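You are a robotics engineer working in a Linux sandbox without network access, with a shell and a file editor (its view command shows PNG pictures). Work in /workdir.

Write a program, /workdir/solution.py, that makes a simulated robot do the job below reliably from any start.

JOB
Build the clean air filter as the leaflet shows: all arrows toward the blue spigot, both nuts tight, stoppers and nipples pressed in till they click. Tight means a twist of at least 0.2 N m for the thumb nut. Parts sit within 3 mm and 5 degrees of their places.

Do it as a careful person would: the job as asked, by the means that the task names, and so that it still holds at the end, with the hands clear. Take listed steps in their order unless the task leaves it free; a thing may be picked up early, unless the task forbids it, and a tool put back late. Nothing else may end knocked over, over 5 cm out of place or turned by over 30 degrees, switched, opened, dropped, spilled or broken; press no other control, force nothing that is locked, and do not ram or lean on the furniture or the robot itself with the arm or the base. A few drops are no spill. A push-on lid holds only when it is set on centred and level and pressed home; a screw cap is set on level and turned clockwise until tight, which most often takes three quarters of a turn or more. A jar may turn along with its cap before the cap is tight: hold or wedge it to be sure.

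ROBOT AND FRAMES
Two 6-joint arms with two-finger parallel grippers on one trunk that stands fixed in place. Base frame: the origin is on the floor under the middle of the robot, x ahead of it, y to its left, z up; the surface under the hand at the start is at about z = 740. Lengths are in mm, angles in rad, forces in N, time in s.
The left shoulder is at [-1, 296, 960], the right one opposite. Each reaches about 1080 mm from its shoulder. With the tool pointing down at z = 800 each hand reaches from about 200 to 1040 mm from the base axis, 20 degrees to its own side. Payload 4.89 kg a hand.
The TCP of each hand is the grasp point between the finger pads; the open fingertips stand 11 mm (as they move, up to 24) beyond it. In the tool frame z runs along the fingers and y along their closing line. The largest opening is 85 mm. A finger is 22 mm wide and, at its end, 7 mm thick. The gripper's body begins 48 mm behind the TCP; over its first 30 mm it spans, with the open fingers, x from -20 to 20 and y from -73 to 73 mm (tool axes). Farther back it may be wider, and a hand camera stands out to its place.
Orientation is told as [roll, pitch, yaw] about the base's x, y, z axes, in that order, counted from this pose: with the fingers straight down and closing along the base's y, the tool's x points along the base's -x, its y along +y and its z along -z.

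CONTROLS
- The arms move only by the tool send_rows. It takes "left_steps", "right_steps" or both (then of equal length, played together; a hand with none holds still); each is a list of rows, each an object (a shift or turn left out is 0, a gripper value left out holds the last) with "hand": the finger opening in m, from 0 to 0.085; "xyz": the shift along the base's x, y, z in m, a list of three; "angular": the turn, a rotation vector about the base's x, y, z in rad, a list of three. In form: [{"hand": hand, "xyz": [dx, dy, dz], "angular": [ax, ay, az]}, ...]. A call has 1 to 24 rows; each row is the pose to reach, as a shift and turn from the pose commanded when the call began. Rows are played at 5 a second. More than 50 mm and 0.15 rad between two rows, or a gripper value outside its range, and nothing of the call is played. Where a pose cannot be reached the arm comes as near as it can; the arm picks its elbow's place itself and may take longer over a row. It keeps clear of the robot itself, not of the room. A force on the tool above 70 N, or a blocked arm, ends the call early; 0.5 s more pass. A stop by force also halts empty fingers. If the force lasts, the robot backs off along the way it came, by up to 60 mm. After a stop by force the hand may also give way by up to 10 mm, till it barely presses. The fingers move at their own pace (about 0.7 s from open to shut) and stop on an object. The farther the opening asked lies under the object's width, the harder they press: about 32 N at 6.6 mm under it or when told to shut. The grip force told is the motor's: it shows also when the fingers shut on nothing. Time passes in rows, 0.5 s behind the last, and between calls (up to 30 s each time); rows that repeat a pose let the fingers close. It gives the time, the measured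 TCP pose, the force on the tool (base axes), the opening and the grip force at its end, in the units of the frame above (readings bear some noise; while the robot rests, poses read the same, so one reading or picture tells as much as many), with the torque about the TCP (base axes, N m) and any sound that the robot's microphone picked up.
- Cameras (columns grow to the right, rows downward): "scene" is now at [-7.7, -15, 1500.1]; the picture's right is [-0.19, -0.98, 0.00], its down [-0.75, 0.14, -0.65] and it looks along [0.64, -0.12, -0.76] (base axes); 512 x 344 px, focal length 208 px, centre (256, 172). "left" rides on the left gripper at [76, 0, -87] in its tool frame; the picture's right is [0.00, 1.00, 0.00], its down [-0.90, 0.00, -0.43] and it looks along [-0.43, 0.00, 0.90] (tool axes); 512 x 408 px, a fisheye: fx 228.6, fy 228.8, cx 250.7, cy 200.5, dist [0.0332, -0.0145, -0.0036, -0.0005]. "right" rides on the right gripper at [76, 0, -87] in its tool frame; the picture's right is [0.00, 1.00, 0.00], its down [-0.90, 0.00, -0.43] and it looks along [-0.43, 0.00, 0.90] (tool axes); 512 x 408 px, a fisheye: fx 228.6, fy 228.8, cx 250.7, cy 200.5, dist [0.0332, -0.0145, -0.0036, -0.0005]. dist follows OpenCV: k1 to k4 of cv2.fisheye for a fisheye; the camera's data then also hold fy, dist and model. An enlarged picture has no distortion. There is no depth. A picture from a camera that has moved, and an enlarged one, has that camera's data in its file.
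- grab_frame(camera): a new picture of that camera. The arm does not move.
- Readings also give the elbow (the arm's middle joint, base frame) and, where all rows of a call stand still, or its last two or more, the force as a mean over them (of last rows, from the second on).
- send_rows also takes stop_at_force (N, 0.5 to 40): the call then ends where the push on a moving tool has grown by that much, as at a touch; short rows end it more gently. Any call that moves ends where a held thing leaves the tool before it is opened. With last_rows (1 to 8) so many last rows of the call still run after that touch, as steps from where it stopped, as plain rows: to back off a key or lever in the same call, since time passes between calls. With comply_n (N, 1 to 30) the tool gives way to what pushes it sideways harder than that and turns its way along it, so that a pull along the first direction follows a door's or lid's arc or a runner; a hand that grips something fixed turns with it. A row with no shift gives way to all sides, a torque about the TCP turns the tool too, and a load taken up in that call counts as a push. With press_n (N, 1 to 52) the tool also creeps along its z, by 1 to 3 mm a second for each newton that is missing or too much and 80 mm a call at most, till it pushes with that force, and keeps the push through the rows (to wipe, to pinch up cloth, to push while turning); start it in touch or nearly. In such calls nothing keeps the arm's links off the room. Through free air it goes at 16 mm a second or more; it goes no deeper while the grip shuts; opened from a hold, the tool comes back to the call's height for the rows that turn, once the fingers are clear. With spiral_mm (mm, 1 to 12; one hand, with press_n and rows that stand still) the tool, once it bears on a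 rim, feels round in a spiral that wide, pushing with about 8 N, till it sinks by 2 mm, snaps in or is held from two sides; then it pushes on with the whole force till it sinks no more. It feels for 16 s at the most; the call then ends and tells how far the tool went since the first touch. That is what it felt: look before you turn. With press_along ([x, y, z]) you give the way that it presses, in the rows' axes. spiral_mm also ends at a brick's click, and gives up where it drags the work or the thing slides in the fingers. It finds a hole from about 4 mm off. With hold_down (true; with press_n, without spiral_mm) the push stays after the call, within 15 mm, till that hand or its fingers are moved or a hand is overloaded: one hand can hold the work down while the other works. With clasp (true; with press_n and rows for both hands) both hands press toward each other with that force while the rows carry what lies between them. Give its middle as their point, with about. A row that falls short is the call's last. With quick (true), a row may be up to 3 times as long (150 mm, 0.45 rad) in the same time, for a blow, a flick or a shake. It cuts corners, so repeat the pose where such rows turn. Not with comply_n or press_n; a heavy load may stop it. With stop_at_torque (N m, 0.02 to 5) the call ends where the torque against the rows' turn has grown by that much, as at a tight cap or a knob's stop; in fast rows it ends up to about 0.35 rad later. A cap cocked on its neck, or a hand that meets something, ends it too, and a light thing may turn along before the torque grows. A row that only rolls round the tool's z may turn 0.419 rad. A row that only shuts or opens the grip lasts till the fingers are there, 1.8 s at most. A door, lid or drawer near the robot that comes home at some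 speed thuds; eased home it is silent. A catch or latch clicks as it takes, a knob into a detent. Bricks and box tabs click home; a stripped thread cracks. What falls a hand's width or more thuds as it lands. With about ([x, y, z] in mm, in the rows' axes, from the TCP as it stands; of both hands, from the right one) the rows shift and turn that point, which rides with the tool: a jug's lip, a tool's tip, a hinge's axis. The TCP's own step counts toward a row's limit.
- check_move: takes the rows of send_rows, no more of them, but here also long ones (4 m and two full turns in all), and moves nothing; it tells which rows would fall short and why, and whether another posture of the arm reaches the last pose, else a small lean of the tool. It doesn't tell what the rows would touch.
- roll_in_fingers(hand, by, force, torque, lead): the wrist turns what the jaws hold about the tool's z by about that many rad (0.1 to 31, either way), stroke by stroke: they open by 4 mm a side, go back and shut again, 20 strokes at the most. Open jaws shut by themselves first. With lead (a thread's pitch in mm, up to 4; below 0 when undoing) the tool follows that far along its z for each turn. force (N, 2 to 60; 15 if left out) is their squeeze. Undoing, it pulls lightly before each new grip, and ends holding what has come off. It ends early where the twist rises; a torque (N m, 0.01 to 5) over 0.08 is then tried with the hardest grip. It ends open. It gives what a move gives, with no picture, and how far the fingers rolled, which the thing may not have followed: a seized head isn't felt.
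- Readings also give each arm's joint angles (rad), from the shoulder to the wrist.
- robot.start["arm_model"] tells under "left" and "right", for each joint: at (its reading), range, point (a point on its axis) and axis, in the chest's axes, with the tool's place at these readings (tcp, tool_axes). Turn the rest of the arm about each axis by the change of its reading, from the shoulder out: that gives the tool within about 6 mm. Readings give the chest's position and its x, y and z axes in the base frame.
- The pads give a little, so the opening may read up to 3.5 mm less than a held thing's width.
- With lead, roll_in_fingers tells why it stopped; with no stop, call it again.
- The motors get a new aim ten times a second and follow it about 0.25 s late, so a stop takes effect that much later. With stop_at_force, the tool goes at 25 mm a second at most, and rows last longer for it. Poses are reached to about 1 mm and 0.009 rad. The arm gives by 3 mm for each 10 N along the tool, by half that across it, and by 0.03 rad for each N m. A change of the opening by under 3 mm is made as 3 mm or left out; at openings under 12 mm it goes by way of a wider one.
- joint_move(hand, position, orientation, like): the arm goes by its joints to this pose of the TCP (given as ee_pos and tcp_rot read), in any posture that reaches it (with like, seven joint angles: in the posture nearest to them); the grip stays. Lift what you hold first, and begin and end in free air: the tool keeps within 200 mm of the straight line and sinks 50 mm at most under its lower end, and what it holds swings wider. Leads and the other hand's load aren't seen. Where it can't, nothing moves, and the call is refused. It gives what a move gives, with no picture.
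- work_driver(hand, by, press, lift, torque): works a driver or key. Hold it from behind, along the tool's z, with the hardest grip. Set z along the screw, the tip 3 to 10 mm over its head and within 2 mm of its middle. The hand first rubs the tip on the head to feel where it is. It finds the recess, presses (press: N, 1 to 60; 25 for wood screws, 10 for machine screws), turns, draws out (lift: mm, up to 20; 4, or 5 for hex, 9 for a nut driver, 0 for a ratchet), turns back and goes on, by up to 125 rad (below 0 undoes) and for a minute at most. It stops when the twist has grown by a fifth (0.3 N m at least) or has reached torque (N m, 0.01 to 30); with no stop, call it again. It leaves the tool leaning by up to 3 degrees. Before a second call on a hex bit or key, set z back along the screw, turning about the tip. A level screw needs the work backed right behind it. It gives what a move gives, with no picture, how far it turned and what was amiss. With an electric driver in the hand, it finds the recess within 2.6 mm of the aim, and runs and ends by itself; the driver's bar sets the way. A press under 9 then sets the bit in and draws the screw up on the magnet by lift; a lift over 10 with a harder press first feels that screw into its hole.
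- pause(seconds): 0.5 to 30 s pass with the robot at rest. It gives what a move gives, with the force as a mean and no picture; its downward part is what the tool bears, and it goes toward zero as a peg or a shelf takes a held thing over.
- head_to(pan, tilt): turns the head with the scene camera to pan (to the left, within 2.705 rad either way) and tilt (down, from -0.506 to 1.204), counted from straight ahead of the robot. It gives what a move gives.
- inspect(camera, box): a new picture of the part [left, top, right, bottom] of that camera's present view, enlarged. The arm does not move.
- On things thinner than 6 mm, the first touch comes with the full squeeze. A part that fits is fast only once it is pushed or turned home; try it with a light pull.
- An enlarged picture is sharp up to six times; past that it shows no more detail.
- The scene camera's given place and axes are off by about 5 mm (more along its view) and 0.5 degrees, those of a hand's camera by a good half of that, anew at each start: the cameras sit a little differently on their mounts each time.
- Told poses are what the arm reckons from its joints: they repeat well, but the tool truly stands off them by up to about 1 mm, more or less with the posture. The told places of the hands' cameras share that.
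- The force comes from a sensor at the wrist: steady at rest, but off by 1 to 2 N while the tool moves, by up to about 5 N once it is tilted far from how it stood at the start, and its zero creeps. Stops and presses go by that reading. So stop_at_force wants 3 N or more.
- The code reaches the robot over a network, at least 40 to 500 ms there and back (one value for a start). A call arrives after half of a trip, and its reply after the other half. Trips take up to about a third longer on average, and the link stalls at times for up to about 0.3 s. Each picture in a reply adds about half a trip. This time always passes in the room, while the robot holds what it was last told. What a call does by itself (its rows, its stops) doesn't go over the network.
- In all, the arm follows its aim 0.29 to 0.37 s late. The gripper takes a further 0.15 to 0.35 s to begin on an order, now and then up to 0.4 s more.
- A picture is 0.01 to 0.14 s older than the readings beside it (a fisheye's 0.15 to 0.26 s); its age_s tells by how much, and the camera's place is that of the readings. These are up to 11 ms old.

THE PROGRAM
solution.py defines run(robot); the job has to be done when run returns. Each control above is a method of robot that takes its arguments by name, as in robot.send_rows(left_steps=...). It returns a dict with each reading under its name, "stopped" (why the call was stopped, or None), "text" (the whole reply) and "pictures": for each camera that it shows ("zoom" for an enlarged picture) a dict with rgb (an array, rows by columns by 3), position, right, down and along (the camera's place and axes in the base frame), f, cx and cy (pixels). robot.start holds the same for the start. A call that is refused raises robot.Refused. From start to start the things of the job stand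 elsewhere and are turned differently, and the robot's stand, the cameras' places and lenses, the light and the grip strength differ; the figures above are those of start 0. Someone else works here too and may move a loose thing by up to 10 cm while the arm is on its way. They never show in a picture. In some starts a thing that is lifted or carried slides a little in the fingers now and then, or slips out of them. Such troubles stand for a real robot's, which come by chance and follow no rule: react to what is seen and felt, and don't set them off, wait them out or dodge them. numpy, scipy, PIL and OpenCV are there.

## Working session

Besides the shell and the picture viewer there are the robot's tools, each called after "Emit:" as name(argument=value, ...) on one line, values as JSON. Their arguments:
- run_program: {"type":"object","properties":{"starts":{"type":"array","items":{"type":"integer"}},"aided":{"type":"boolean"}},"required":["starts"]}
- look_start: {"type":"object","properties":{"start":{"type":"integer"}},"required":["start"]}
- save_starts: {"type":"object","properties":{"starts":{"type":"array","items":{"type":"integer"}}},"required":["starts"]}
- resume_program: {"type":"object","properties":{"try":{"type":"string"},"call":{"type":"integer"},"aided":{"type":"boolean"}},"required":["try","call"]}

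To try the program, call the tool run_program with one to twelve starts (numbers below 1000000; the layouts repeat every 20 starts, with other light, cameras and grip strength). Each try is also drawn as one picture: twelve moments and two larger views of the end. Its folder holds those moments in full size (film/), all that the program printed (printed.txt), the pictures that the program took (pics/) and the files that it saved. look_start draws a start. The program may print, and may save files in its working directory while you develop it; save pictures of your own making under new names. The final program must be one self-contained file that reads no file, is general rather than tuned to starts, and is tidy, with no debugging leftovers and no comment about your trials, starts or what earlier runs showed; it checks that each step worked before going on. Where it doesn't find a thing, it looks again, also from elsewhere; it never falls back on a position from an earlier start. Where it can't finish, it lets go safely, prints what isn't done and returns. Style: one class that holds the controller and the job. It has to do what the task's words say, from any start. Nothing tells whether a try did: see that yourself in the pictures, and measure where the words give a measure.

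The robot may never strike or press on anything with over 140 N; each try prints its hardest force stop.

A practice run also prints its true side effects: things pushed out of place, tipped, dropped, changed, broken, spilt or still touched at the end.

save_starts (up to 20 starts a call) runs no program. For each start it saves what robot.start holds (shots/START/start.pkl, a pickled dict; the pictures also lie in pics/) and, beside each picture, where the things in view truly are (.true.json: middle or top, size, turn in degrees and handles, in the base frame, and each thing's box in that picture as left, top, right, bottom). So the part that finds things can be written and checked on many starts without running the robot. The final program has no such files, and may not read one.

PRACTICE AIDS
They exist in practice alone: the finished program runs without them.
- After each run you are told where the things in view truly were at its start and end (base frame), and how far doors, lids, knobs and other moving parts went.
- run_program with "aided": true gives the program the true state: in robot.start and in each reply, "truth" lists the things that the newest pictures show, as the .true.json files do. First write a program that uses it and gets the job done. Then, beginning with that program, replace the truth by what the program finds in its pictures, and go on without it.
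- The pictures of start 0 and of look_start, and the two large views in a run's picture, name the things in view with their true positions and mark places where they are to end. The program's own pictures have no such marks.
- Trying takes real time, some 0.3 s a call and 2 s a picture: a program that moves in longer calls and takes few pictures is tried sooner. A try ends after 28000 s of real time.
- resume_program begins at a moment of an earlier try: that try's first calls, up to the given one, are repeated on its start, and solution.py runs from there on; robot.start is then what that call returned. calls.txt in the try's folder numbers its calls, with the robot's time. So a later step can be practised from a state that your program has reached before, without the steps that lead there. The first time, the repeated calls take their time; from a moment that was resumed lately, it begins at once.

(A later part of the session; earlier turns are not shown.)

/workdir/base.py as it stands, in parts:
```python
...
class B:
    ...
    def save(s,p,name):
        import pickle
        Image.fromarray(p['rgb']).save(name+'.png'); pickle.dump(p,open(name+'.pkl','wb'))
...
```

Emit:
run_program(starts=[1000,1001,1002,1003,1004,1005,1006,1007,1008,1009,1010,1011])

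```text
start 1000: the program ran to its end; ended at 1108 s after 389 calls; force stops 0; side effects: none; picture: runs/021_start1000/film.png
truly, at the start (base frame, mm): filter housing middle [715.0, -126.0, 783.0], turned -90.0 degrees; mesh guard middle [809.0, -261.0, 770.0], turned -28.0 degrees; coarse cartridge middle [790.0, 159.0, 770.0], turned 138.0 degrees; medium cartridge middle [588.0, -522.0, 770.0], turned 95.0 degrees; fine cartridge middle [784.0, 252.0, 770.0], turned -85.0 degrees; carbon cartridge middle [615.0, -404.0, 770.0], turned -173.0 degrees; absolute cartridge middle [513.0, 101.0, 770.0], turned -88.0 degrees; safety cartridge middle [674.0, -449.0, 770.0], turned 40.0 degrees; flow straightener middle [629.0, 106.0, 770.0], turned -12.0 degrees; housing cover middle [514.0, -121.0, 755.0], turned -92.0 degrees; blanking stopper middle [487.0, -370.0, 748.0], turned -51.0 degrees; blanking stopper middle [874.0, -410.0, 748.0], turned -24.0 degrees; pressure nipple middle [547.0, -401.0, 748.0], turned 82.0 degrees; pressure nipple middle [610.0, 245.0, 748.0], turned 55.0 degrees; blanking stopper middle [504.0, -434.0, 748.0], turned -75.0 degrees; thumb nut middle [434.0, -132.0, 747.0], turned -75.0 degrees
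truly, at the end (base frame, mm): filter housing middle [714.0, -125.0, 783.0], turned -90.0 degrees; mesh guard middle [715.0, 8.0, 778.0], turned -90.0 degrees; coarse cartridge middle [714.0, -30.0, 778.0], turned -90.0 degrees; medium cartridge middle [714.0, -68.0, 778.0], turned -90.0 degrees; fine cartridge middle [714.0, -106.0, 778.0], turned -90.0 degrees; carbon cartridge middle [714.0, -144.0, 778.0], turned -90.0 degrees; absolute cartridge middle [715.0, -182.0, 778.0], turned -90.0 degrees; safety cartridge middle [714.0, -220.0, 778.0], turned -90.0 degrees; flow straightener middle [714.0, -258.0, 778.0], turned -90.0 degrees; housing cover middle [715.0, -124.0, 824.0], turned -90.0 degrees; blanking stopper middle [715.0, -10.0, 820.0], turned 129.0 degrees; blanking stopper middle [715.0, -48.0, 820.0], turned -172.0 degrees; pressure nipple middle [714.0, -162.0, 828.0], turned -89.0 degrees; pressure nipple middle [714.0, -200.0, 828.0], turned -100.0 degrees; blanking stopper middle [714.0, -238.0, 820.0], turned 108.0 degrees; thumb nut middle [715.0, 52.0, 824.0], turned -2.0 degrees
The filter is built.

start 1001: the program ran to its end; ended at 1173 s after 402 calls; force stops 0; side effects: none; picture: runs/021_start1001/film.png
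truly, at the start (base frame, mm): filter housing middle [700.0, -80.0, 783.0], turned -90.0 degrees; mesh guard middle [631.0, -330.0, 770.0], turned -114.0 degrees; coarse cartridge middle [461.0, 252.0, 770.0], turned -173.0 degrees; medium cartridge middle [716.0, -344.0, 770.0], turned -152.0 degrees; fine cartridge middle [784.0, 69.0, 770.0], turned 25.0 degrees; carbon cartridge middle [747.0, -445.0, 770.0], turned -143.0 degrees; absolute cartridge middle [597.0, 153.0, 770.0], turned -119.0 degrees; safety cartridge middle [573.0, -517.0, 770.0], turned 85.0 degrees; flow straightener middle [805.0, 224.0, 770.0], turned 66.0 degrees; housing cover middle [505.0, -96.0, 755.0], turned -91.0 degrees; blanking stopper middle [583.0, -404.0, 748.0], turned 154.0 degrees; blanking stopper middle [632.0, 51.0, 748.0], turned 20.0 degrees; pressure nipple middle [741.0, 199.0, 748.0], turned -123.0 degrees; pressure nipple middle [790.0, -57.0, 748.0], turned 77.0 degrees; blanking stopper middle [429.0, -137.0, 748.0], turned -85.0 degrees; thumb nut middle [878.0, 183.0, 747.0], turned -68.0 degrees
truly, at the end (base frame, mm): filter housing middle [699.0, -80.0, 783.0], turned -90.0 degrees; mesh guard middle [700.0, 53.0, 778.0], turned -90.0 degrees; coarse cartridge middle [699.0, 15.0, 778.0], turned -90.0 degrees; medium cartridge middle [699.0, -23.0, 778.0], turned -90.0 degrees; fine cartridge middle [699.0, -61.0, 778.0], turned -90.0 degrees; carbon cartridge middle [699.0, -99.0, 778.0], turned -89.0 degrees; absolute cartridge middle [699.0, -136.0, 778.0], turned -90.0 degrees; safety cartridge middle [699.0, -175.0, 778.0], turned -90.0 degrees; flow straightener middle [699.0, -213.0, 778.0], turned -90.0 degrees; housing cover middle [699.0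, -80.0, 824.0], turned -90.0 degrees; blanking stopper middle [698.0, -194.0, 820.0], turned -154.0 degrees; blanking stopper middle [699.0, 34.0, 820.0], turned 129.0 degrees; pressure nipple middle [699.0, -118.0, 828.0], turned -76.0 degrees; pressure nipple middle [698.0, -156.0, 828.0], turned -106.0 degrees; blanking stopper middle [699.0, -4.0, 820.0], turned -71.0 degrees; thumb nut middle [700.0, 97.0, 824.0], turned 158.0 degrees
The filter is built.

start 1002: the program ran to its end; ended at 1167 s after 392 calls; force stops 0; side effects: none; picture: runs/021_start1002/film.png
truly, at the start (base frame, mm): filter housing middle [700.0, -130.0, 783.0], turned -90.0 degrees; mesh guard middle [577.0, -301.0, 770.0], turned 120.0 degrees; coarse cartridge middle [704.0, 171.0, 770.0], turned -32.0 degrees; medium cartridge middle [498.0, -551.0, 770.0], turned 64.0 degrees; fine cartridge middle [858.0, 191.0, 770.0], turned 133.0 degrees; carbon cartridge middle [565.0, -422.0, 770.0], turned -108.0 degrees; absolute cartridge middle [504.0, 208.0, 770.0], turned -120.0 degrees; safety cartridge middle [714.0, -535.0, 770.0], turned 119.0 degrees; flow straightener middle [801.0, 6.0, 770.0], turned 169.0 degrees; housing cover middle [448.0, -222.0, 755.0], turned -87.0 degrees; blanking stopper middle [523.0, -44.0, 748.0], turned 149.0 degrees; blanking stopper middle [653.0, 124.0, 748.0], turned 4.0 degrees; pressure nipple middle [509.0, 46.0, 748.0], turned -135.0 degrees; pressure nipple middle [611.0, 85.0, 748.0], turned -84.0 degrees; blanking stopper middle [797.0, -239.0, 748.0], turned -135.0 degrees; thumb nut middle [565.0, 126.0, 747.0], turned 65.0 degrees
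truly, at the end (base frame, mm): filter housing middle [700.0, -130.0, 783.0], turned -90.0 degrees; mesh guard middle [699.0, 3.0, 778.0], turned -90.0 degrees; coarse cartridge middle [700.0, -35.0, 778.0], turned -90.0 degrees; medium cartridge middle [700.0, -73.0, 778.0], turned -90.0 degrees; fine cartridge middle [700.0, -111.0, 778.0], turned -90.0 degrees; carbon cartridge middle [699.0, -148.0, 778.0], turned -90.0 degrees; absolute cartridge middle [699.0, -186.0, 778.0], turned -90.0 degrees; safety cartridge middle [700.0, -224.0, 778.0], turned -90.0 degrees; flow straightener middle [699.0, -262.0, 778.0], turned -90.0 degrees; housing cover middle [700.0, -129.0, 824.0], turned -90.0 degrees; blanking stopper middle [700.0, -53.0, 820.0], turned -171.0 degrees; blanking stopper middle [700.0, -15.0, 820.0], turned 128.0 degrees; pressure nipple middle [700.0, -167.0, 828.0], turned -91.0 degrees; pressure nipple middle [700.0, -205.0, 828.0], turned -123.0 degrees; blanking stopper middle [700.0, -243.0, 820.0], turned -136.0 degrees; thumb nut middle [700.0, 47.0, 824.0], turned -48.0 degrees
The filter is built.

start 1003: the program ran to its end; ended at 1135 s after 416 calls; force stops 0; side effects: none; picture: runs/021_start1003/film.png
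truly, at the start (base frame, mm): filter housing middle [654.0, -76.0, 783.0], turned -90.0 degrees; mesh guard middle [555.0, -484.0, 770.0], turned 52.0 degrees; coarse cartridge middle [571.0, 341.0, 770.0], turned -109.0 degrees; medium cartridge middle [507.0, -316.0, 770.0], turned -142.0 degrees; fine cartridge middle [753.0, -64.0, 770.0], turned -165.0 degrees; carbon cartridge middle [394.0, -308.0, 770.0], turned -70.0 degrees; absolute cartridge middle [571.0, 197.0, 770.0], turned 178.0 degrees; safety cartridge middle [678.0, -411.0, 770.0], turned 167.0 degrees; flow straightener middle [689.0, 252.0, 770.0], turned -2.0 degrees; housing cover middle [420.0, -71.0, 755.0], turned -94.0 degrees; blanking stopper middle [753.0, 167.0, 748.0], turned 11.0 degrees; blanking stopper middle [530.0, -217.0, 748.0], turned 139.0 degrees; pressure nipple middle [545.0, 109.0, 748.0], turned 172.0 degrees; pressure nipple middle [736.0, 107.0, 748.0], turned -172.0 degrees; blanking stopper middle [799.0, -356.0, 748.0], turned -60.0 degrees; thumb nut middle [750.0, 348.0, 747.0], turned -55.0 degrees
truly, at the end (base frame, mm): filter housing middle [654.0, -76.0, 783.0], turned -91.0 degrees; mesh guard middle [656.0, 58.0, 778.0], turned -91.0 degrees; coarse cartridge middle [655.0, 20.0, 778.0], turned -91.0 degrees; medium cartridge middle [655.0, -18.0, 778.0], turned -91.0 degrees; fine cartridge middle [654.0, -56.0, 778.0], turned -91.0 degrees; carbon cartridge middle [654.0, -94.0, 778.0], turned -91.0 degrees; absolute cartridge middle [653.0, -132.0, 778.0], turned -91.0 degrees; safety cartridge middle [653.0, -170.0, 778.0], turned -90.0 degrees; flow straightener middle [653.0, -208.0, 778.0], turned -90.0 degrees; housing cover middle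 [654.0, -75.0, 824.0], turned -91.0 degrees; blanking stopper middle [656.0, 39.0, 820.0], turned 115.0 degrees; blanking stopper middle [655.0, 1.0, 820.0], turned -125.0 degrees; pressure nipple middle [654.0, -113.0, 828.0], turned -90.0 degrees; pressure nipple middle [653.0, -151.0, 828.0], turned -75.0 degrees; blanking stopper middle [653.0, -189.0, 820.0], turned -48.0 degrees; thumb nut middle [656.0, 101.0, 824.0], turned 176.0 degrees
stopper: the fingers did not close on it
The filter is built.

start 1004: the program ran to its end; ended at 1217 s after 416 calls; force stops 0; side effects: none; picture: runs/021_start1004/film.png
truly, at the start (base frame, mm): filter housing middle [750.0, -80.0, 783.0], turned -90.0 degrees; mesh guard middle [626.0, -470.0, 770.0], turned 101.0 degrees; coarse cartridge middle [559.0, 196.0, 770.0], turned 53.0 degrees; medium cartridge middle [700.0, -407.0, 770.0], turned -28.0 degrees; fine cartridge middle [481.0, 72.0, 770.0], turned 118.0 degrees; carbon cartridge middle [692.0, -483.0, 770.0], turned -35.0 degrees; absolute cartridge middle [943.0, 332.0, 770.0], turned 58.0 degrees; safety cartridge middle [856.0, -341.0, 770.0], turned -162.0 degrees; flow straightener middle [839.0, -179.0, 770.0], turned 25.0 degrees; housing cover middle [535.0, -160.0, 755.0], turned 80.0 degrees; blanking stopper middle [693.0, -337.0, 748.0], turned 139.0 degrees; blanking stopper middle [618.0, 181.0, 748.0], turned 125.0 degrees; pressure nipple middle [642.0, -262.0, 748.0], turned 101.0 degrees; pressure nipple middle [731.0, 194.0, 748.0], turned 179.0 degrees; blanking stopper middle [855.0, -233.0, 748.0], turned 18.0 degrees; thumb nut middle [587.0, 318.0, 747.0], turned 57.0 degrees
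truly, at the end (base frame, mm): filter housing middle [750.0, -80.0, 783.0], turned -90.0 degrees; mesh guard middle [750.0, 53.0, 778.0], turned -90.0 degrees; coarse cartridge middle [750.0, 15.0, 778.0], turned -90.0 degrees; medium cartridge middle [750.0, -23.0, 778.0], turned -90.0 degrees; fine cartridge middle [750.0, -62.0, 778.0], turned -90.0 degrees; carbon cartridge middle [750.0, -99.0, 778.0], turned -91.0 degrees; absolute cartridge middle [749.0, -137.0, 778.0], turned -90.0 degrees; safety cartridge middle [749.0, -175.0, 778.0], turned -90.0 degrees; flow straightener middle [750.0, -213.0, 778.0], turned -90.0 degrees; housing cover middle [749.0, -80.0, 824.0], turned -90.0 degrees; blanking stopper middle [749.0, -194.0, 820.0], turned 177.0 degrees; blanking stopper middle [750.0, 34.0, 820.0], turned -154.0 degrees; pressure nipple middle [749.0, -118.0, 828.0], turned -96.0 degrees; pressure nipple middle [749.0, -156.0, 828.0], turned -90.0 degrees; blanking stopper middle [750.0, -4.0, 820.0], turned -52.0 degrees; thumb nut middle [749.0, -257.0, 824.0], turned 164.0 degrees
The filter is built.

start 1005: the program ran to its end; ended at 1188 s after 444 calls; force stops 0; side effects: none; picture: runs/021_start1005/film.png
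truly, at the start (base frame, mm): filter housing middle [707.0, -141.0, 783.0], turned -92.0 degrees; mesh guard middle [824.0, -526.0, 770.0], turned -164.0 degrees; coarse cartridge middle [611.0, 232.0, 770.0], turned -135.0 degrees; medium cartridge middle [683.0, -494.0, 770.0], turned 85.0 degrees; fine cartridge middle [526.0, 149.0, 770.0], turned 101.0 degrees; carbon cartridge middle [556.0, -352.0, 770.0], turned -101.0 degrees; absolute cartridge middle [586.0, 90.0, 770.0], turned 167.0 degrees; safety cartridge middle [591.0, -280.0, 770.0], turned 126.0 degrees; flow straightener middle [721.0, 300.0, 770.0], turned 133.0 degrees; housing cover middle [500.0, -130.0, 755.0], turned -90.0 degrees; blanking stopper middle [806.0, -315.0, 748.0], turned -52.0 degrees; blanking stopper middle [528.0, -408.0, 748.0], turned 112.0 degrees; pressure nipple middle [718.0, -410.0, 748.0], turned 64.0 degrees; pressure nipple middle [476.0, 106.0, 748.0], turned -42.0 degrees; blanking stopper middle [658.0, -392.0, 748.0], turned 174.0 degrees; thumb nut middle [429.0, 18.0, 747.0], turned -10.0 degrees
truly, at the end (base frame, mm): filter housing middle [707.0, -141.0, 783.0], turned -92.0 degrees; mesh guard middle [713.0, -8.0, 778.0], turned -92.0 degrees; coarse cartridge middle [711.0, -46.0, 778.0], turned -92.0 degrees; medium cartridge middle [709.0, -84.0, 778.0], turned -93.0 degrees; fine cartridge middle [707.0, -122.0, 778.0], turned -93.0 degrees; carbon cartridge middle [706.0, -160.0, 778.0], turned -92.0 degrees; absolute cartridge middle [704.0, -198.0, 778.0], turned -93.0 degrees; safety cartridge middle [703.0, -236.0, 778.0], turned -92.0 degrees; flow straightener middle [701.0, -274.0, 778.0], turned -93.0 degrees; housing cover middle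 [707.0, -141.0, 824.0], turned -93.0 degrees; blanking stopper middle [713.0, -27.0, 820.0], turned 159.0 degrees; blanking stopper middle [702.0, -255.0, 820.0], turned -93.0 degrees; pressure nipple middle [705.0, -179.0, 828.0], turned -104.0 degrees; pressure nipple middle [703.0, -217.0, 828.0], turned -93.0 degrees; blanking stopper middle [711.0, -65.0, 820.0], turned -123.0 degrees; thumb nut middle [715.0, 36.0, 824.0], turned -123.0 degrees
mesh guard: it is not seen in its place
stopper: stopped in row 24 (right hand): the held thing left the tool; the commanded pose is now the measured one
The filter is built.

start 1006: the program ran to its end; ended at 1127 s after 399 calls; force stops 0; side effects: none; picture: runs/021_start1006/film.png
truly, at the start (base frame, mm): filter housing middle [700.0, -80.0, 783.0], turned -90.0 degrees; mesh guard middle [617.0, -493.0, 770.0], turned 108.0 degrees; coarse cartridge middle [605.0, 251.0, 770.0], turned 36.0 degrees; medium cartridge middle [814.0, -370.0, 770.0], turned 99.0 degrees; fine cartridge middle [761.0, 239.0, 770.0], turned -26.0 degrees; carbon cartridge middle [500.0, -394.0, 770.0], turned 134.0 degrees; absolute cartridge middle [448.0, 108.0, 770.0], turned -172.0 degrees; safety cartridge middle [779.0, -151.0, 770.0], turned 11.0 degrees; flow straightener middle [786.0, -27.0, 770.0], turned 178.0 degrees; housing cover middle [513.0, -92.0, 755.0], turned -90.0 degrees; blanking stopper middle [517.0, -328.0, 748.0], turned -157.0 degrees; blanking stopper middle [566.0, -422.0, 748.0], turned -50.0 degrees; pressure nipple middle [695.0, 193.0, 748.0], turned -170.0 degrees; pressure nipple middle [799.0, 80.0, 748.0], turned 62.0 degrees; blanking stopper middle [604.0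, -343.0, 748.0], turned -179.0 degrees; thumb nut middle [615.0, 152.0, 747.0], turned 72.0 degrees
truly, at the end (base frame, mm): filter housing middle [701.0, -80.0, 783.0], turned -90.0 degrees; mesh guard middle [702.0, 53.0, 778.0], turned -90.0 degrees; coarse cartridge middle [702.0, 15.0, 778.0], turned -91.0 degrees; medium cartridge middle [701.0, -23.0, 778.0], turned -90.0 degrees; fine cartridge middle [701.0, -61.0, 778.0], turned -90.0 degrees; carbon cartridge middle [701.0, -99.0, 778.0], turned -91.0 degrees; absolute cartridge middle [700.0, -137.0, 778.0], turned -90.0 degrees; safety cartridge middle [700.0, -175.0, 778.0], turned -90.0 degrees; flow straightener middle [700.0, -213.0, 778.0], turned -91.0 degrees; housing cover middle [700.0, -80.0, 824.0], turned -91.0 degrees; blanking stopper middle [702.0, 34.0, 820.0], turned -145.0 degrees; blanking stopper middle [699.0, -194.0, 820.0], turned 110.0 degrees; pressure nipple middle [700.0, -118.0, 828.0], turned -77.0 degrees; pressure nipple middle [700.0, -156.0, 828.0], turned -77.0 degrees; blanking stopper middle [701.0, -4.0, 820.0], turned -86.0 degrees; thumb nut middle [702.0, 97.0, 824.0], turned 141.0 degrees
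The filter is built.

start 1007: the program ran to its end; ended at 1064 s after 391 calls; force stops 0; side effects: none; picture: runs/021_start1007/film.png
truly, at the start (base frame, mm): filter housing middle [700.0, -80.0, 783.0], turned -90.0 degrees; mesh guard middle [522.0, -398.0, 770.0], turned 81.0 degrees; coarse cartridge middle [545.0, 326.0, 770.0], turned -153.0 degrees; medium cartridge middle [838.0, -322.0, 770.0], turned 97.0 degrees; fine cartridge middle [587.0, 242.0, 770.0], turned -13.0 degrees; carbon cartridge middle [786.0, -201.0, 770.0], turned 79.0 degrees; absolute cartridge middle [504.0, 256.0, 770.0], turned -36.0 degrees; safety cartridge middle [679.0, -400.0, 770.0], turned 75.0 degrees; flow straightener middle [557.0, 121.0, 770.0], turned -107.0 degrees; housing cover middle [461.0, -90.0, 755.0], turned -90.0 degrees; blanking stopper middle [530.0, -132.0, 748.0], turned -91.0 degrees; blanking stopper middle [541.0, 72.0, 748.0], turned -18.0 degrees; pressure nipple middle [633.0, -30.0, 748.0], turned -73.0 degrees; pressure nipple middle [652.0, 239.0, 748.0], turned 156.0 degrees; blanking stopper middle [582.0, -519.0, 748.0], turned -136.0 degrees; thumb nut middle [805.0, 159.0, 747.0], turned -173.0 degrees
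truly, at the end (base frame, mm): filter housing middle [700.0, -80.0, 783.0], turned -90.0 degrees; mesh guard middle [700.0, 53.0, 778.0], turned -90.0 degrees; coarse cartridge middle [700.0, 15.0, 778.0], turned -90.0 degrees; fine cartridge middle [700.0, -61.0, 778.0], turned -90.0 degrees; carbon cartridge middle [700.0, -99.0, 778.0], turned -90.0 degrees; absolute cartridge middle [700.0, -137.0, 778.0], turned -90.0 degrees; safety cartridge middle [700.0, -175.0, 778.0], turned -91.0 degrees; flow straightener middle [700.0, -213.0, 778.0], turned -90.0 degrees; housing cover middle [700.0, -80.0, 824.0], turned -90.0 degrees; blanking stopper middle [700.0, -4.0, 820.0], turned -71.0 degrees; blanking stopper middle [700.0, 34.0, 820.0], turned 116.0 degrees; pressure nipple middle [700.0, -118.0, 828.0], turned -124.0 degrees; pressure nipple middle [700.0, -156.0, 828.0], turned -90.0 degrees; blanking stopper middle [700.0, -194.0, 820.0], turned 111.0 degrees; thumb nut middle [700.0, 97.0, 824.0], turned -110.0 degrees; thumb nut middle [700.0, -257.0, 824.0], turned 114.0 degrees
The filter is built.

start 1008: the program ran to its end; ended at 1259 s after 447 calls; force stops 0; side effects: none; picture: runs/021_start1008/film.png
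truly, at the start (base frame, mm): filter housing middle [738.0, -147.0, 783.0], turned -89.0 degrees; mesh guard middle [483.0, -224.0, 770.0], turned 158.0 degrees; coarse cartridge middle [516.0, 181.0, 770.0], turned -41.0 degrees; medium cartridge middle [640.0, -528.0, 770.0], turned 67.0 degrees; fine cartridge middle [796.0, 116.0, 770.0], turned -139.0 degrees; carbon cartridge middle [862.0, -464.0, 770.0], turned 57.0 degrees; absolute cartridge middle [589.0, 187.0, 770.0], turned -106.0 degrees; safety cartridge middle [737.0, -555.0, 770.0], turned 119.0 degrees; flow straightener middle [684.0, 154.0, 770.0], turned -78.0 degrees; housing cover middle [550.0, -130.0, 755.0], turned -90.0 degrees; blanking stopper middle [809.0, -395.0, 748.0], turned 50.0 degrees; blanking stopper middle [733.0, 113.0, 748.0], turned -68.0 degrees; pressure nipple middle [477.0, -88.0, 748.0], turned 133.0 degrees; pressure nipple middle [829.0, -32.0, 748.0], turned 92.0 degrees; blanking stopper middle [568.0, -356.0, 748.0], turned -33.0 degrees; thumb nut middle [707.0, 253.0, 747.0], turned -177.0 degrees
truly, at the end (base frame, mm): filter housing middle [738.0, -147.0, 783.0], turned -89.0 degrees; mesh guard middle [736.0, -14.0, 778.0], turned -89.0 degrees; coarse cartridge middle [736.0, -52.0, 778.0], turned -89.0 degrees; medium cartridge middle [737.0, -90.0, 778.0], turned -89.0 degrees; fine cartridge middle [737.0, -128.0, 778.0], turned -89.0 degrees; carbon cartridge middle [738.0, -166.0, 778.0], turned -90.0 degrees; absolute cartridge middle [738.0, -204.0, 778.0], turned -89.0 degrees; safety cartridge middle [739.0, -242.0, 778.0], turned -89.0 degrees; flow straightener middle [740.0, -280.0, 778.0], turned -89.0 degrees; housing cover middle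 [738.0, -147.0, 824.0], turned -89.0 degrees; blanking stopper middle [737.0, -71.0, 820.0], turned -72.0 degrees; blanking stopper middle [737.0, -33.0, 820.0], turned -85.0 degrees; pressure nipple middle [738.0, -185.0, 828.0], turned -89.0 degrees; pressure nipple middle [739.0, -223.0, 828.0], turned -78.0 degrees; blanking stopper middle [739.0, -261.0, 820.0], turned 110.0 degrees; thumb nut middle [740.0, -324.0, 824.0], turned -61.0 degrees
The filter is built.

start 1009: the program ran to its end; ended at 1140 s after 405 calls; force stops 0; side effects: none; picture: runs/021_start1009/film.png
truly, at the start (base frame, mm): filter housing middle [696.0, -197.0, 783.0], turned -84.0 degrees; mesh guard middle [735.0, -457.0, 770.0], turned 2.0 degrees; coarse cartridge middle [794.0, -34.0, 770.0], turned -179.0 degrees; medium cartridge middle [592.0, -620.0, 770.0], turned 77.0 degrees; fine cartridge middle [587.0, 56.0, 770.0], turned -47.0 degrees; carbon cartridge middle [661.0, -460.0, 770.0], turned 35.0 degrees; absolute cartridge middle [647.0, 71.0, 770.0], turned 174.0 degrees; safety cartridge middle [573.0, -495.0, 770.0], turned 103.0 degrees; flow straightener middle [620.0, 189.0, 770.0], turned 108.0 degrees; housing cover middle [500.0, -180.0, 755.0], turned -90.0 degrees; blanking stopper middle [435.0, -184.0, 748.0], turned 146.0 degrees; blanking stopper middle [534.0, -448.0, 748.0], turned -21.0 degrees; pressure nipple middle [591.0, -418.0, 748.0], turned 56.0 degrees; pressure nipple middle [573.0, -22.0, 748.0], turned 159.0 degrees; blanking stopper middle [794.0, -456.0, 748.0], turned 89.0 degrees; thumb nut middle [724.0, 79.0, 747.0], turned 131.0 degrees
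truly, at the end (base frame, mm): filter housing middle [696.0, -196.0, 783.0], turned -84.0 degrees; mesh guard middle [682.0, -63.0, 778.0], turned -84.0 degrees; coarse cartridge middle [686.0, -101.0, 778.0], turned -84.0 degrees; medium cartridge middle [690.0, -139.0, 778.0], turned -84.0 degrees; fine cartridge middle [694.0, -177.0, 778.0], turned -84.0 degrees; carbon cartridge middle [698.0, -215.0, 778.0], turned -84.0 degrees; absolute cartridge middle [701.0, -253.0, 778.0], turned -84.0 degrees; safety cartridge middle [705.0, -291.0, 778.0], turned -85.0 degrees; flow straightener middle [709.0, -328.0, 778.0], turned -84.0 degrees; housing cover middle [696.0, -195.0, 824.0], turned -84.0 degrees; blanking stopper middle [685.0, -82.0, 820.0], turned -84.0 degrees; blanking stopper middle [708.0, -309.0, 820.0], turned -104.0 degrees; pressure nipple middle [700.0, -233.0, 828.0], turned -124.0 degrees; pressure nipple middle [704.0, -271.0, 828.0], turned -103.0 degrees; blanking stopper middle [689.0, -120.0, 820.0], turned 107.0 degrees; thumb nut middle [678.0, -20.0, 824.0], turned -157.0 degrees
medium cartridge: the right arm does not get there
The filter is built.

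start 1010: the program ran to its end; ended at 1170 s after 383 calls; force stops 0; side effects: none; picture: runs/021_start1010/film.png
truly, at the start (base frame, mm): filter housing middle [639.0, -86.0, 783.0], turned -92.0 degrees; mesh guard middle [441.0, -417.0, 770.0], turned 51.0 degrees; coarse cartridge middle [690.0, 208.0, 770.0], turned -124.0 degrees; medium cartridge middle [809.0, -345.0, 770.0], turned 107.0 degrees; fine cartridge middle [549.0, 183.0, 770.0], turned -65.0 degrees; carbon cartridge middle [768.0, -267.0, 770.0], turned 174.0 degrees; absolute cartridge middle [735.0, 5.0, 770.0], turned -117.0 degrees; safety cartridge middle [633.0, -473.0, 770.0], turned -175.0 degrees; flow straightener middle [454.0, 180.0, 770.0], turned 115.0 degrees; housing cover middle [430.0, -119.0, 755.0], turned 98.0 degrees; blanking stopper middle [476.0, 311.0, 748.0], turned 164.0 degrees; blanking stopper middle [533.0, -261.0, 748.0], turned -42.0 degrees; pressure nipple middle [428.0, 116.0, 748.0], turned 66.0 degrees; pressure nipple middle [733.0, 78.0, 748.0], turned -147.0 degrees; blanking stopper middle [630.0, -343.0, 748.0], turned -21.0 degrees; thumb nut middle [761.0, -151.0, 747.0], turned 78.0 degrees
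truly, at the end (base frame, mm): filter housing middle [638.0, -86.0, 783.0], turned -92.0 degrees; mesh guard middle [642.0, 47.0, 778.0], turned -92.0 degrees; coarse cartridge middle [641.0, 9.0, 778.0], turned -92.0 degrees; medium cartridge middle [640.0, -29.0, 778.0], turned -92.0 degrees; fine cartridge middle [639.0, -67.0, 778.0], turned -92.0 degrees; carbon cartridge middle [638.0, -105.0, 778.0], turned -92.0 degrees; absolute cartridge middle [636.0, -143.0, 778.0], turned -92.0 degrees; safety cartridge middle [636.0, -181.0, 778.0], turned -92.0 degrees; flow straightener middle [635.0, -219.0, 778.0], turned -92.0 degrees; housing cover middle [638.0, -87.0, 824.0], turned -91.0 degrees; blanking stopper middle [636.0, -201.0, 820.0], turned -92.0 degrees; blanking stopper middle [641.0, 27.0, 820.0], turned 128.0 degrees; pressure nipple middle [637.0, -125.0, 828.0], turned -93.0 degrees; pressure nipple middle [637.0, -163.0, 828.0], turned -125.0 degrees; blanking stopper middle [640.0, -11.0, 820.0], turned 89.0 degrees; thumb nut middle [643.0, 91.0, 824.0], turned 130.0 degrees
The filter is built.

start 1011: the program ran to its end; ended at 1136 s after 422 calls; force stops 0; side effects: none; picture: runs/021_start1011/film.png
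truly, at the start (base frame, mm): filter housing middle [600.0, -180.0, 783.0], turned -90.0 degrees; mesh guard middle [695.0, -474.0, 770.0], turned -143.0 degrees; coarse cartridge middle [591.0, 84.0, 770.0], turned -88.0 degrees; medium cartridge middle [472.0, -472.0, 770.0], turned -178.0 degrees; fine cartridge middle [468.0, 234.0, 770.0], turned -9.0 degrees; carbon cartridge middle [767.0, -616.0, 770.0], turned 136.0 degrees; absolute cartridge middle [783.0, 151.0, 770.0], turned 123.0 degrees; safety cartridge middle [490.0, -394.0, 770.0], turned -126.0 degrees; flow straightener middle [416.0, 146.0, 770.0], turned -139.0 degrees; housing cover middle [392.0, -186.0, 755.0], turned -91.0 degrees; blanking stopper middle [684.0, -225.0, 748.0], turned 132.0 degrees; blanking stopper middle [325.0, -53.0, 748.0], turned 33.0 degrees; pressure nipple middle [684.0, -140.0, 748.0], turned -88.0 degrees; pressure nipple middle [581.0, 166.0, 748.0], turned 157.0 degrees; blanking stopper middle [616.0, -503.0, 748.0], turned -156.0 degrees; thumb nut middle [450.0, 70.0, 747.0], turned 18.0 degrees
truly, at the end (base frame, mm): filter housing middle [600.0, -180.0, 783.0], turned -90.0 degrees; mesh guard middle [599.0, -47.0, 778.0], turned -90.0 degrees; coarse cartridge middle [599.0, -84.0, 778.0], turned -90.0 degrees; medium cartridge middle [600.0, -123.0, 778.0], turned -90.0 degrees; fine cartridge middle [599.0, -160.0, 778.0], turned -90.0 degrees; carbon cartridge middle [600.0, -198.0, 778.0], turned -90.0 degrees; absolute cartridge middle [600.0, -236.0, 778.0], turned -90.0 degrees; safety cartridge middle [599.0, -274.0, 778.0], turned -90.0 degrees; flow straightener middle [599.0, -312.0, 778.0], turned -90.0 degrees; housing cover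 middle [600.0, -179.0, 824.0], turned -90.0 degrees; blanking stopper middle [600.0, -103.0, 820.0], turned -93.0 degrees; pressure nipple middle [600.0, -217.0, 828.0], turned -78.0 degrees; pressure nipple middle [600.0, -255.0, 828.0], turned -110.0 degrees; blanking stopper middle [600.0, -293.0, 820.0], turned 112.0 degrees; thumb nut middle [600.0, -357.0, 824.0], turned -132.0 degrees; thumb nut middle [600.0, -3.0, 824.0], turned 172.0 degrees
carbon cartridge: it slipped out of the fingers
The filter is built.
```

View /workdir/runs/021_start1007/film.png

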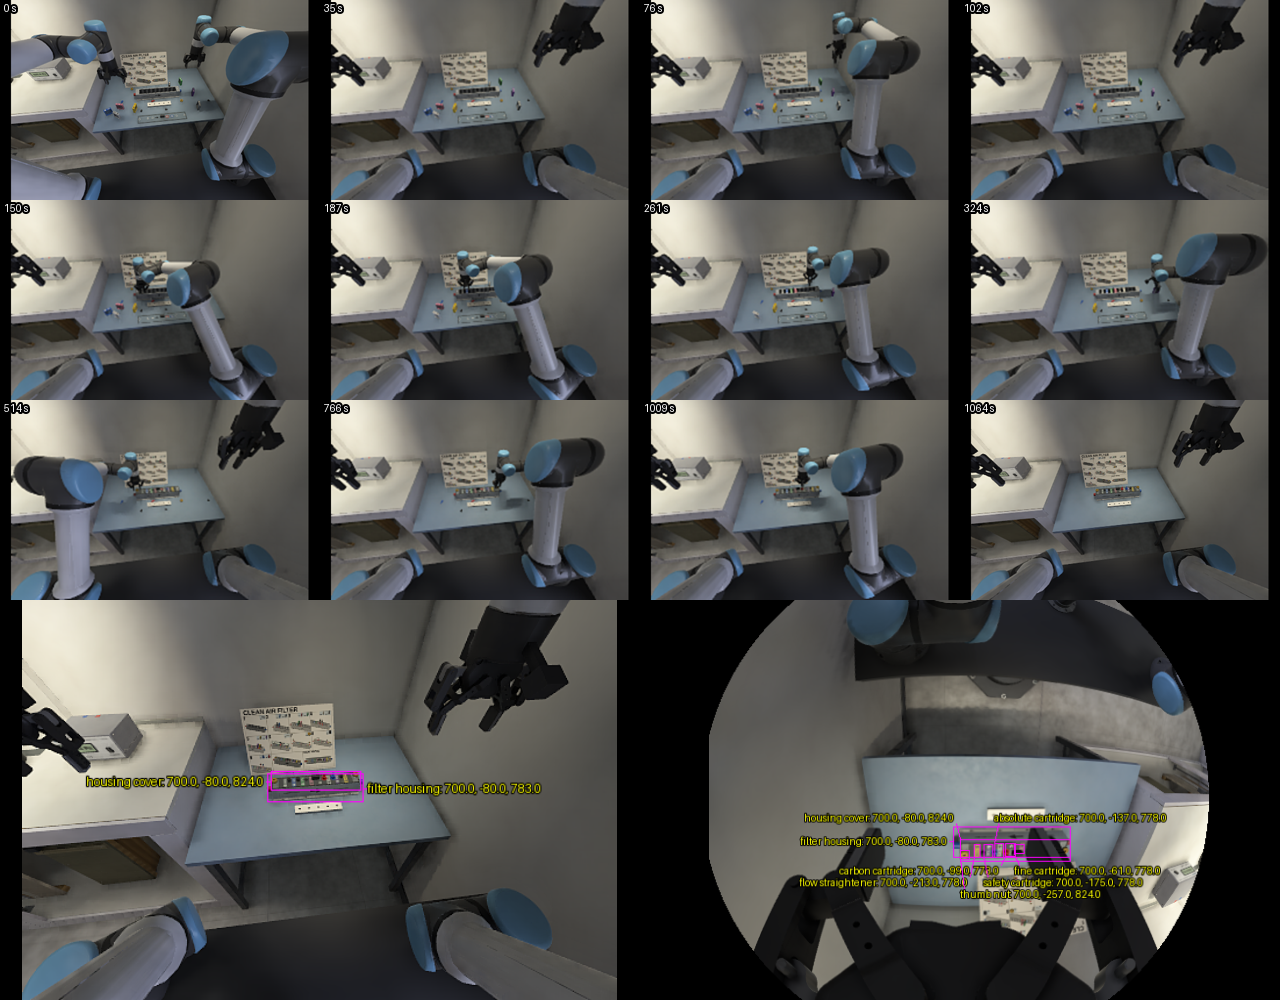

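```bash
cd /workdir; cat v/c0.txt | cut -c1-220; ls runs/021_start1007 runs/021_start1007/film; ls runs/021_start1007/pics | tail -8
```

```text
020t903 208 red ni was NOW 38s
020t903 216 red ni was NOW 38s
020t909 101 thumb  was NOW 24s
020t909 108 thumb  was NOW 23s
020t910 136 stoppe was f0.92@464,-355,753 e0.79@464,-355,753 NOW 0.92@464,-356,754 41s
020t915 159 red ni was f0.78@739,-152,824 e0.84@738,-152,825 NOW 0.78@739,-152,825 63s
020t919 152 stoppe was f0.92@797,-119,753 e0.80@798,-119,754 NOW 0.92@798,-120,754 59s
runs/021_start1007:
calls.txt
film
film.png
pics
printed.txt
solution.py

runs/021_start1007/film:
00_0s.png
01_35s.png
02_76s.png
03_102s.png
04_150s.png
05_187s.png
06_261s.png
07_324s.png
08_514s.png
09_766s.png
10_1009s.png
11_1064s.png
415_zoom.json
415_zoom.png
424_zoom.json
424_zoom.png
425_zoom.json
425_zoom.png
434_zoom.json
434_zoom.png
```

```bash
cd /workdir && cat > t60.py <<'E'
import sys,glob,os
from PIL import Image, ImageDraw
ims=[]
for run in sys.argv[1:]:
    run,_,idx=run.partition(':')
    d=glob.glob(f'runs/{run}')[0]
    fs=sorted(glob.glob(d+'/pics/*.png'))
    for i in (idx or '-3').split(','):
        f=fs[int(i)] if int(i)<0 else glob.glob(d+f'/pics/{int(i):03d}_*.png')[0]
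        im=Image.open(f).convert('RGB'); im.thumbnail((400,400)); ImageDraw.Draw(im).text((4,4),d[-4:]+' '+os.path.basename(f),fill='yellow'); ims.append(im)
W=4; H=(len(ims)+W-1)//W
S=Image.new('RGB',(400*W,400*H))
for i,im in enumerate(ims): S.paste(im,(400*(i%W),400*(i//W)))
S.save('v/a.png')
E
ls runs/021_start1007/pics/*.png | wc -l; ls runs/021_start1007/pics/*.png | xargs -n1 basename | tr '\n' ' '; echo; ls runs/021_start1011/pics/*.png | xargs -n1 basename | tr '\n' ' '
```

```text
94
000_left.png 000_right.png 000_scene.png 001_left.png 002_right.png 005_left.png 006_right.png 010_left.png 013_left.png 015_left.png 018_left.png 020_left.png 026_right.png 028_right.png 031_right.png 033_right.png 036_right.png 038_right.png 041_zoom.png 044_zoom.png 047_zoom.png 050_zoom.png 053_zoom.png 056_zoom.png 060_zoom.png 063_zoom.png 067_zoom.png 079_right.png 080_zoom.png 089_zoom.png 093_zoom.png 101_right.png 102_zoom.png 110_zoom.png 113_zoom.png 121_right.png 122_zoom.png 130_zoom.png 133_zoom.png 140_right.png 141_zoom.png 150_zoom.png 153_zoom.png 161_right.png 162_zoom.png 169_zoom.png 171_zoom.png 178_right.png 179_zoom.png 188_zoom.png 190_zoom.png 197_zoom.png 204_zoom.png 213_right.png 214_zoom.png 221_zoom.png 223_zoom.png 232_right.png 233_zoom.png 240_zoom.png 242_right.png 249_right.png 250_right.png 256_right.png 260_zoom.png 268_zoom.png 269_zoom.png 280_zoom.png 284_zoom.png 291_zoom.png 292_zoom.png 305_zoom.png 307_zoom.png 315_zoom.png 316_zoom.png 324_zoom.png 332_zoom.png 339_zoom.png 340_zoom.png 348_zoom.png 354_zoom.png 363_zoom.png 364_zoom.png 372_zoom.png 378_zoom.png 385_zoom.png 392_zoom.png 398_zoom.png 399_zoom.png 409_zoom.png 415_zoom.png 424_zoom.png 425_zoom.png 434_zoom.png 
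000_left.png 000_right.png 000_scene.png 001_left.png 002_right.png 005_left.png 006_right.png 011_left.png 014_left.png 016_left.png 019_left.png 023_left.png 029_right.png 031_right.png 034_right.png 036_right.png 039_right.png 041_right.png 044_zoom.png 047_zoom.png 050_zoom.png 053_zoom.png 056_zoom.png 059_zoom.png 063_zoom.png 066_zoom.png 073_right.png 074_zoom.png 083_zoom.png 085_zoom.png 092_right.png 093_zoom.png 100_zoom.png 103_zoom.png 111_right.png 112_zoom.png 119_zoom.png 121_zoom.png 128_right.png 129_zoom.png 137_zoom.png 140_zoom.png 149_right.png 150_zoom.png 156_right.png 157_zoom.png 160_zoom.png 162_zoom.png 164_zoom.png 166_zoom.png 169_zoom.png 173_zoom.png 179_zoom.png 186_zoom.png 188_zoom.png 190_zoom.png 193_zoom.png 195_zoom.png 202_right.png 203_zoom.png 209_zoom.png 214_zoom.png 223_left.png 224_zoom.png 232_zoom.png 236_zoom.png 243_right.png 244_zoom.png 252_zoom.png 254_zoom.png 262_right.png 263_zoom.png 270_zoom.png 272_right.png 278_right.png 279_right.png 286_right.png 288_zoom.png 294_zoom.png 295_zoom.png 307_zoom.png 309_zoom.png 316_zoom.png 317_zoom.png 330_zoom.png 332_zoom.png 339_zoom.png 340_zoom.png 349_zoom.png 354_zoom.png 362_zoom.png 363_zoom.png 370_zoom.png 376_zoom.png 387_zoom.png 388_zoom.png 396_zoom.png 397_zoom.png 406_zoom.png 411_zoom.png 417_zoom.png 425_zoom.png 432_zoom.png 433_zoom.png 441_zoom.png 447_zoom.png 456_zoom.png 457_zoom.png 466_zoom.png 
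```

```bash
cd /workdir && python t60.py 021_start1007:232,256,424,434 021_start1011:262,286,456,466 && grep -c . runs/021_start1007/calls.txt; grep -n roll_in runs/021_start1007/calls.txt | cut -c1-200
```

```text
391
235:235 513.5 s roll_in_fingers
236:236 577.5 s roll_in_fingers
237:237 602.5 s roll_in_fingers
257:257 702.8 s roll_in_fingers
258:258 766.2 s roll_in_fingers
259:259 790.6 s roll_in_fingers
```

View /workdir/v/a.png

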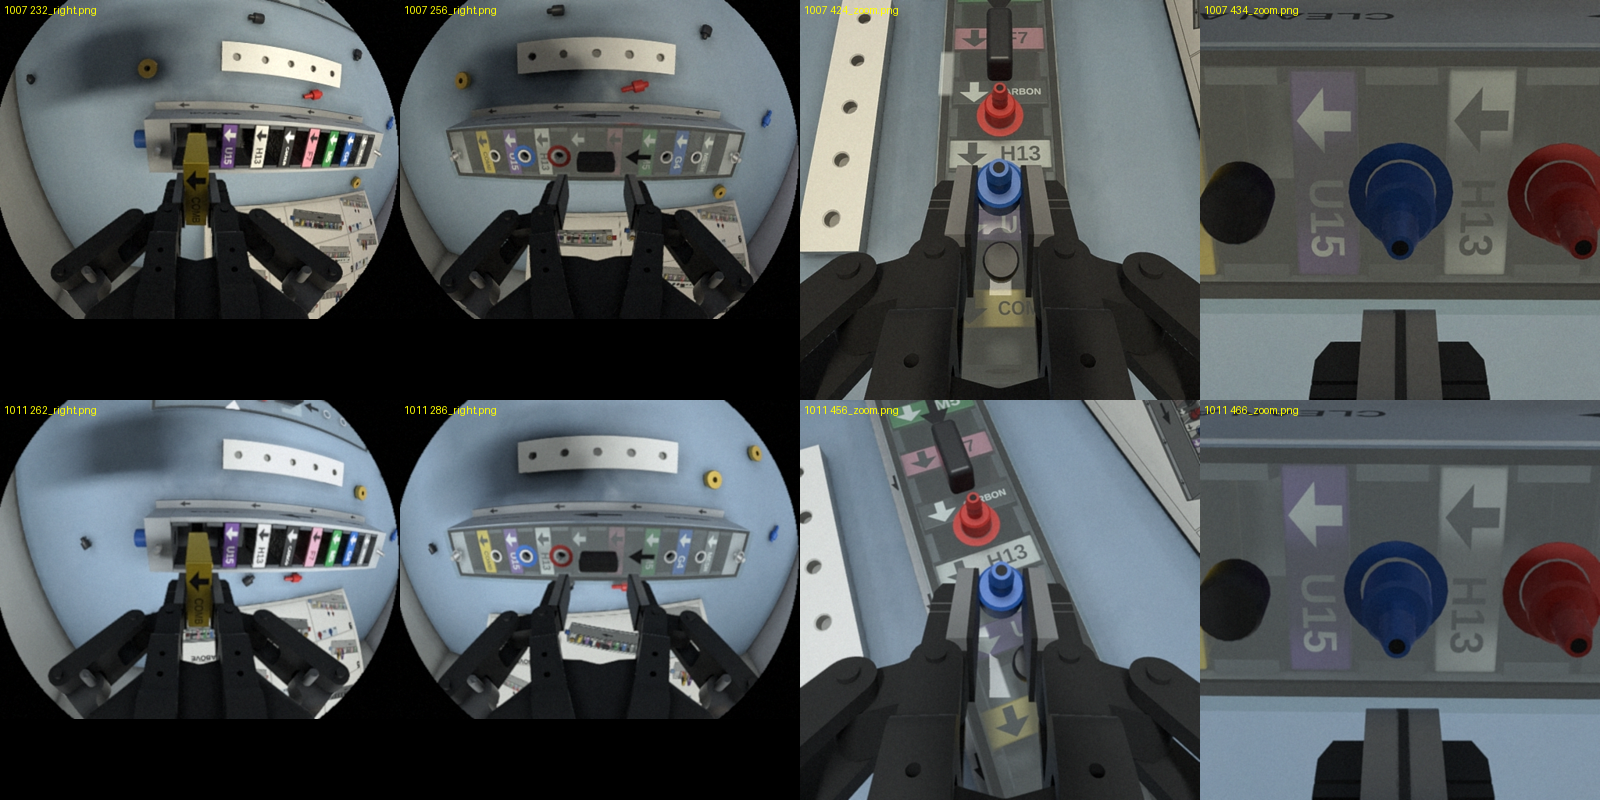

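```bash
cd /workdir && cat runs/021_start1009/calls.txt | sed -n '60,135p' | awk '{printf "%s %s %s; ", $1,$2,$4}'; echo; ls runs/021_start1009/pics/*.png | xargs -n1 basename | sed -n '20,50p' | tr '\n' ' '; echo; ls runs/021_start1005/pics/*.png | xargs -n1 basename | sed -n '20,50p' | tr '\n' ' '; echo;  ls runs/021_start1003/pics/*.png | xargs -n1 basename | sed -n '65,110p' | tr '\n' ' '; cat runs/021_start1009/pics/080_*.json 2>/dev/null | head -30
```

```text
60 139.1 send_rows; 61 143.1 send_rows; 62 144.8 send_rows; 63 146.1 send_rows; 64 146.1 inspect; 65 150.4 send_rows; 66 150.4 inspect; 67 152.3 send_rows; 68 154.7 send_rows; 69 156.0 send_rows; 70 158.1 send_rows; 71 162.3 send_rows; 72 162.4 grab_frame; 73 162.6 inspect; 74 163.9 send_rows; 75 165.0 send_rows; 76 166.1 send_rows; 77 170.2 send_rows; 78 171.5 send_rows; 79 172.8 send_rows; 80 172.8 inspect; 81 179.0 send_rows; 82 184.4 send_rows; 83 190.0 send_rows; 84 191.1 send_rows; 85 191.2 inspect; 86 192.4 send_rows; 87 193.5 send_rows; 88 195.8 send_rows; 89 197.1 send_rows; 90 199.2 send_rows; 91 200.7 send_rows; 92 202.1 send_rows; 93 203.2 send_rows; 94 204.7 send_rows; 95 205.7 send_rows; 96 211.2 send_rows; 97 216.6 send_rows; 98 217.9 send_rows; 99 219.3 send_rows; 100 220.4 send_rows; 101 221.9 send_rows; 102 223.0 send_rows; 103 224.2 send_rows; 104 225.5 send_rows; 105 231.8 send_rows; 106 236.0 send_rows; 107 236.1 inspect; 108 237.5 send_rows; 109 238.5 send_rows; 110 241.2 send_rows; 111 242.5 send_rows; 112 244.0 send_rows; 113 245.2 send_rows; 114 249.6 send_rows; 115 249.7 grab_frame; 116 253.2 send_rows; 117 253.3 inspect; 118 258.9 send_rows; 119 259.8 send_rows; 120 264.9 send_rows; 121 264.9 inspect; 122 268.3 send_rows; 123 268.4 inspect; 124 273.6 send_rows; 125 273.6 inspect; 126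 288.9 send_rows; 127 290.4 send_rows; 128 290.5 inspect; 129 291.8 send_rows; 130 294.2 send_rows; 131 295.5 send_rows; 132 297.6 send_rows; 133 302.0 send_rows; 134 302.1 grab_frame; 135 302.3 inspect; 
044_zoom.png 048_zoom.png 051_zoom.png 054_zoom.png 056_zoom.png 060_zoom.png 064_zoom.png 072_right.png 073_zoom.png 081_zoom.png 083_zoom.png 091_right.png 092_zoom.png 100_zoom.png 106_zoom.png 132_zoom.png 141_right.png 143_zoom.png 148_zoom.png 150_zoom.png 152_zoom.png 156_zoom.png 162_left.png 163_zoom.png 170_zoom.png 172_zoom.png 179_left.png 180_zoom.png 186_zoom.png 190_zoom.png 199_right.png 
043_zoom.png 046_zoom.png 049_zoom.png 052_zoom.png 056_zoom.png 060_zoom.png 064_zoom.png 074_right.png 075_zoom.png 082_zoom.png 085_right.png 086_zoom.png 087_zoom.png 090_zoom.png 099_right.png 100_zoom.png 108_zoom.png 111_zoom.png 121_right.png 122_zoom.png 131_zoom.png 134_zoom.png 143_right.png 144_zoom.png 153_zoom.png 155_zoom.png 162_right.png 163_zoom.png 170_zoom.png 173_zoom.png 179_right.png 
269_zoom.png 272_zoom.png 279_zoom.png 280_zoom.png 292_zoom.png 296_zoom.png 303_zoom.png 310_zoom.png 320_zoom.png 321_zoom.png 329_zoom.png 336_zoom.png 345_zoom.png 346_zoom.png 348_zoom.png 350_zoom.png 352_zoom.png 354_zoom.png 356_zoom.png 358_zoom.png 366_zoom.png 367_zoom.png 375_zoom.png 380_zoom.png 388_zoom.png 389_zoom.png 398_zoom.png 404_zoom.png 412_zoom.png 413_zoom.png 423_zoom.png 428_zoom.png 435_zoom.png 443_zoom.png 451_zoom.png 452_zoom.png 461_zoom.png 
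```

```bash
cd /workdir && python t60.py 021_start1005:74,75,82,86 021_start1009:106,132,143,156 021_start1003:336,345,348,358; cat runs/021_start1009/pics/106_zoom.json | tr -d ' \n'; echo;  cat runs/021_start1009/pics/132_zoom.json | tr -d ' \n'
```

```text
{"position":[578.8,-616.7,958.9],"right":[-0.2335,-0.9723,0.0019],"down":[-0.9415,0.2256,-0.2506],"along":[0.2432,-0.0602,-0.9681],"f":1011.4,"cx":256.7,"cy":34.9,"age_s":0.211}
{"position":[795.6,170.2,959.5],"right":[1.0,0.0095,-0.0003],"down":[0.0091,-0.9664,-0.257],"along":[-0.0028,0.257,-0.9664],"f":815.2,"cx":254.7,"cy":81.7,"age_s":0.204}
```

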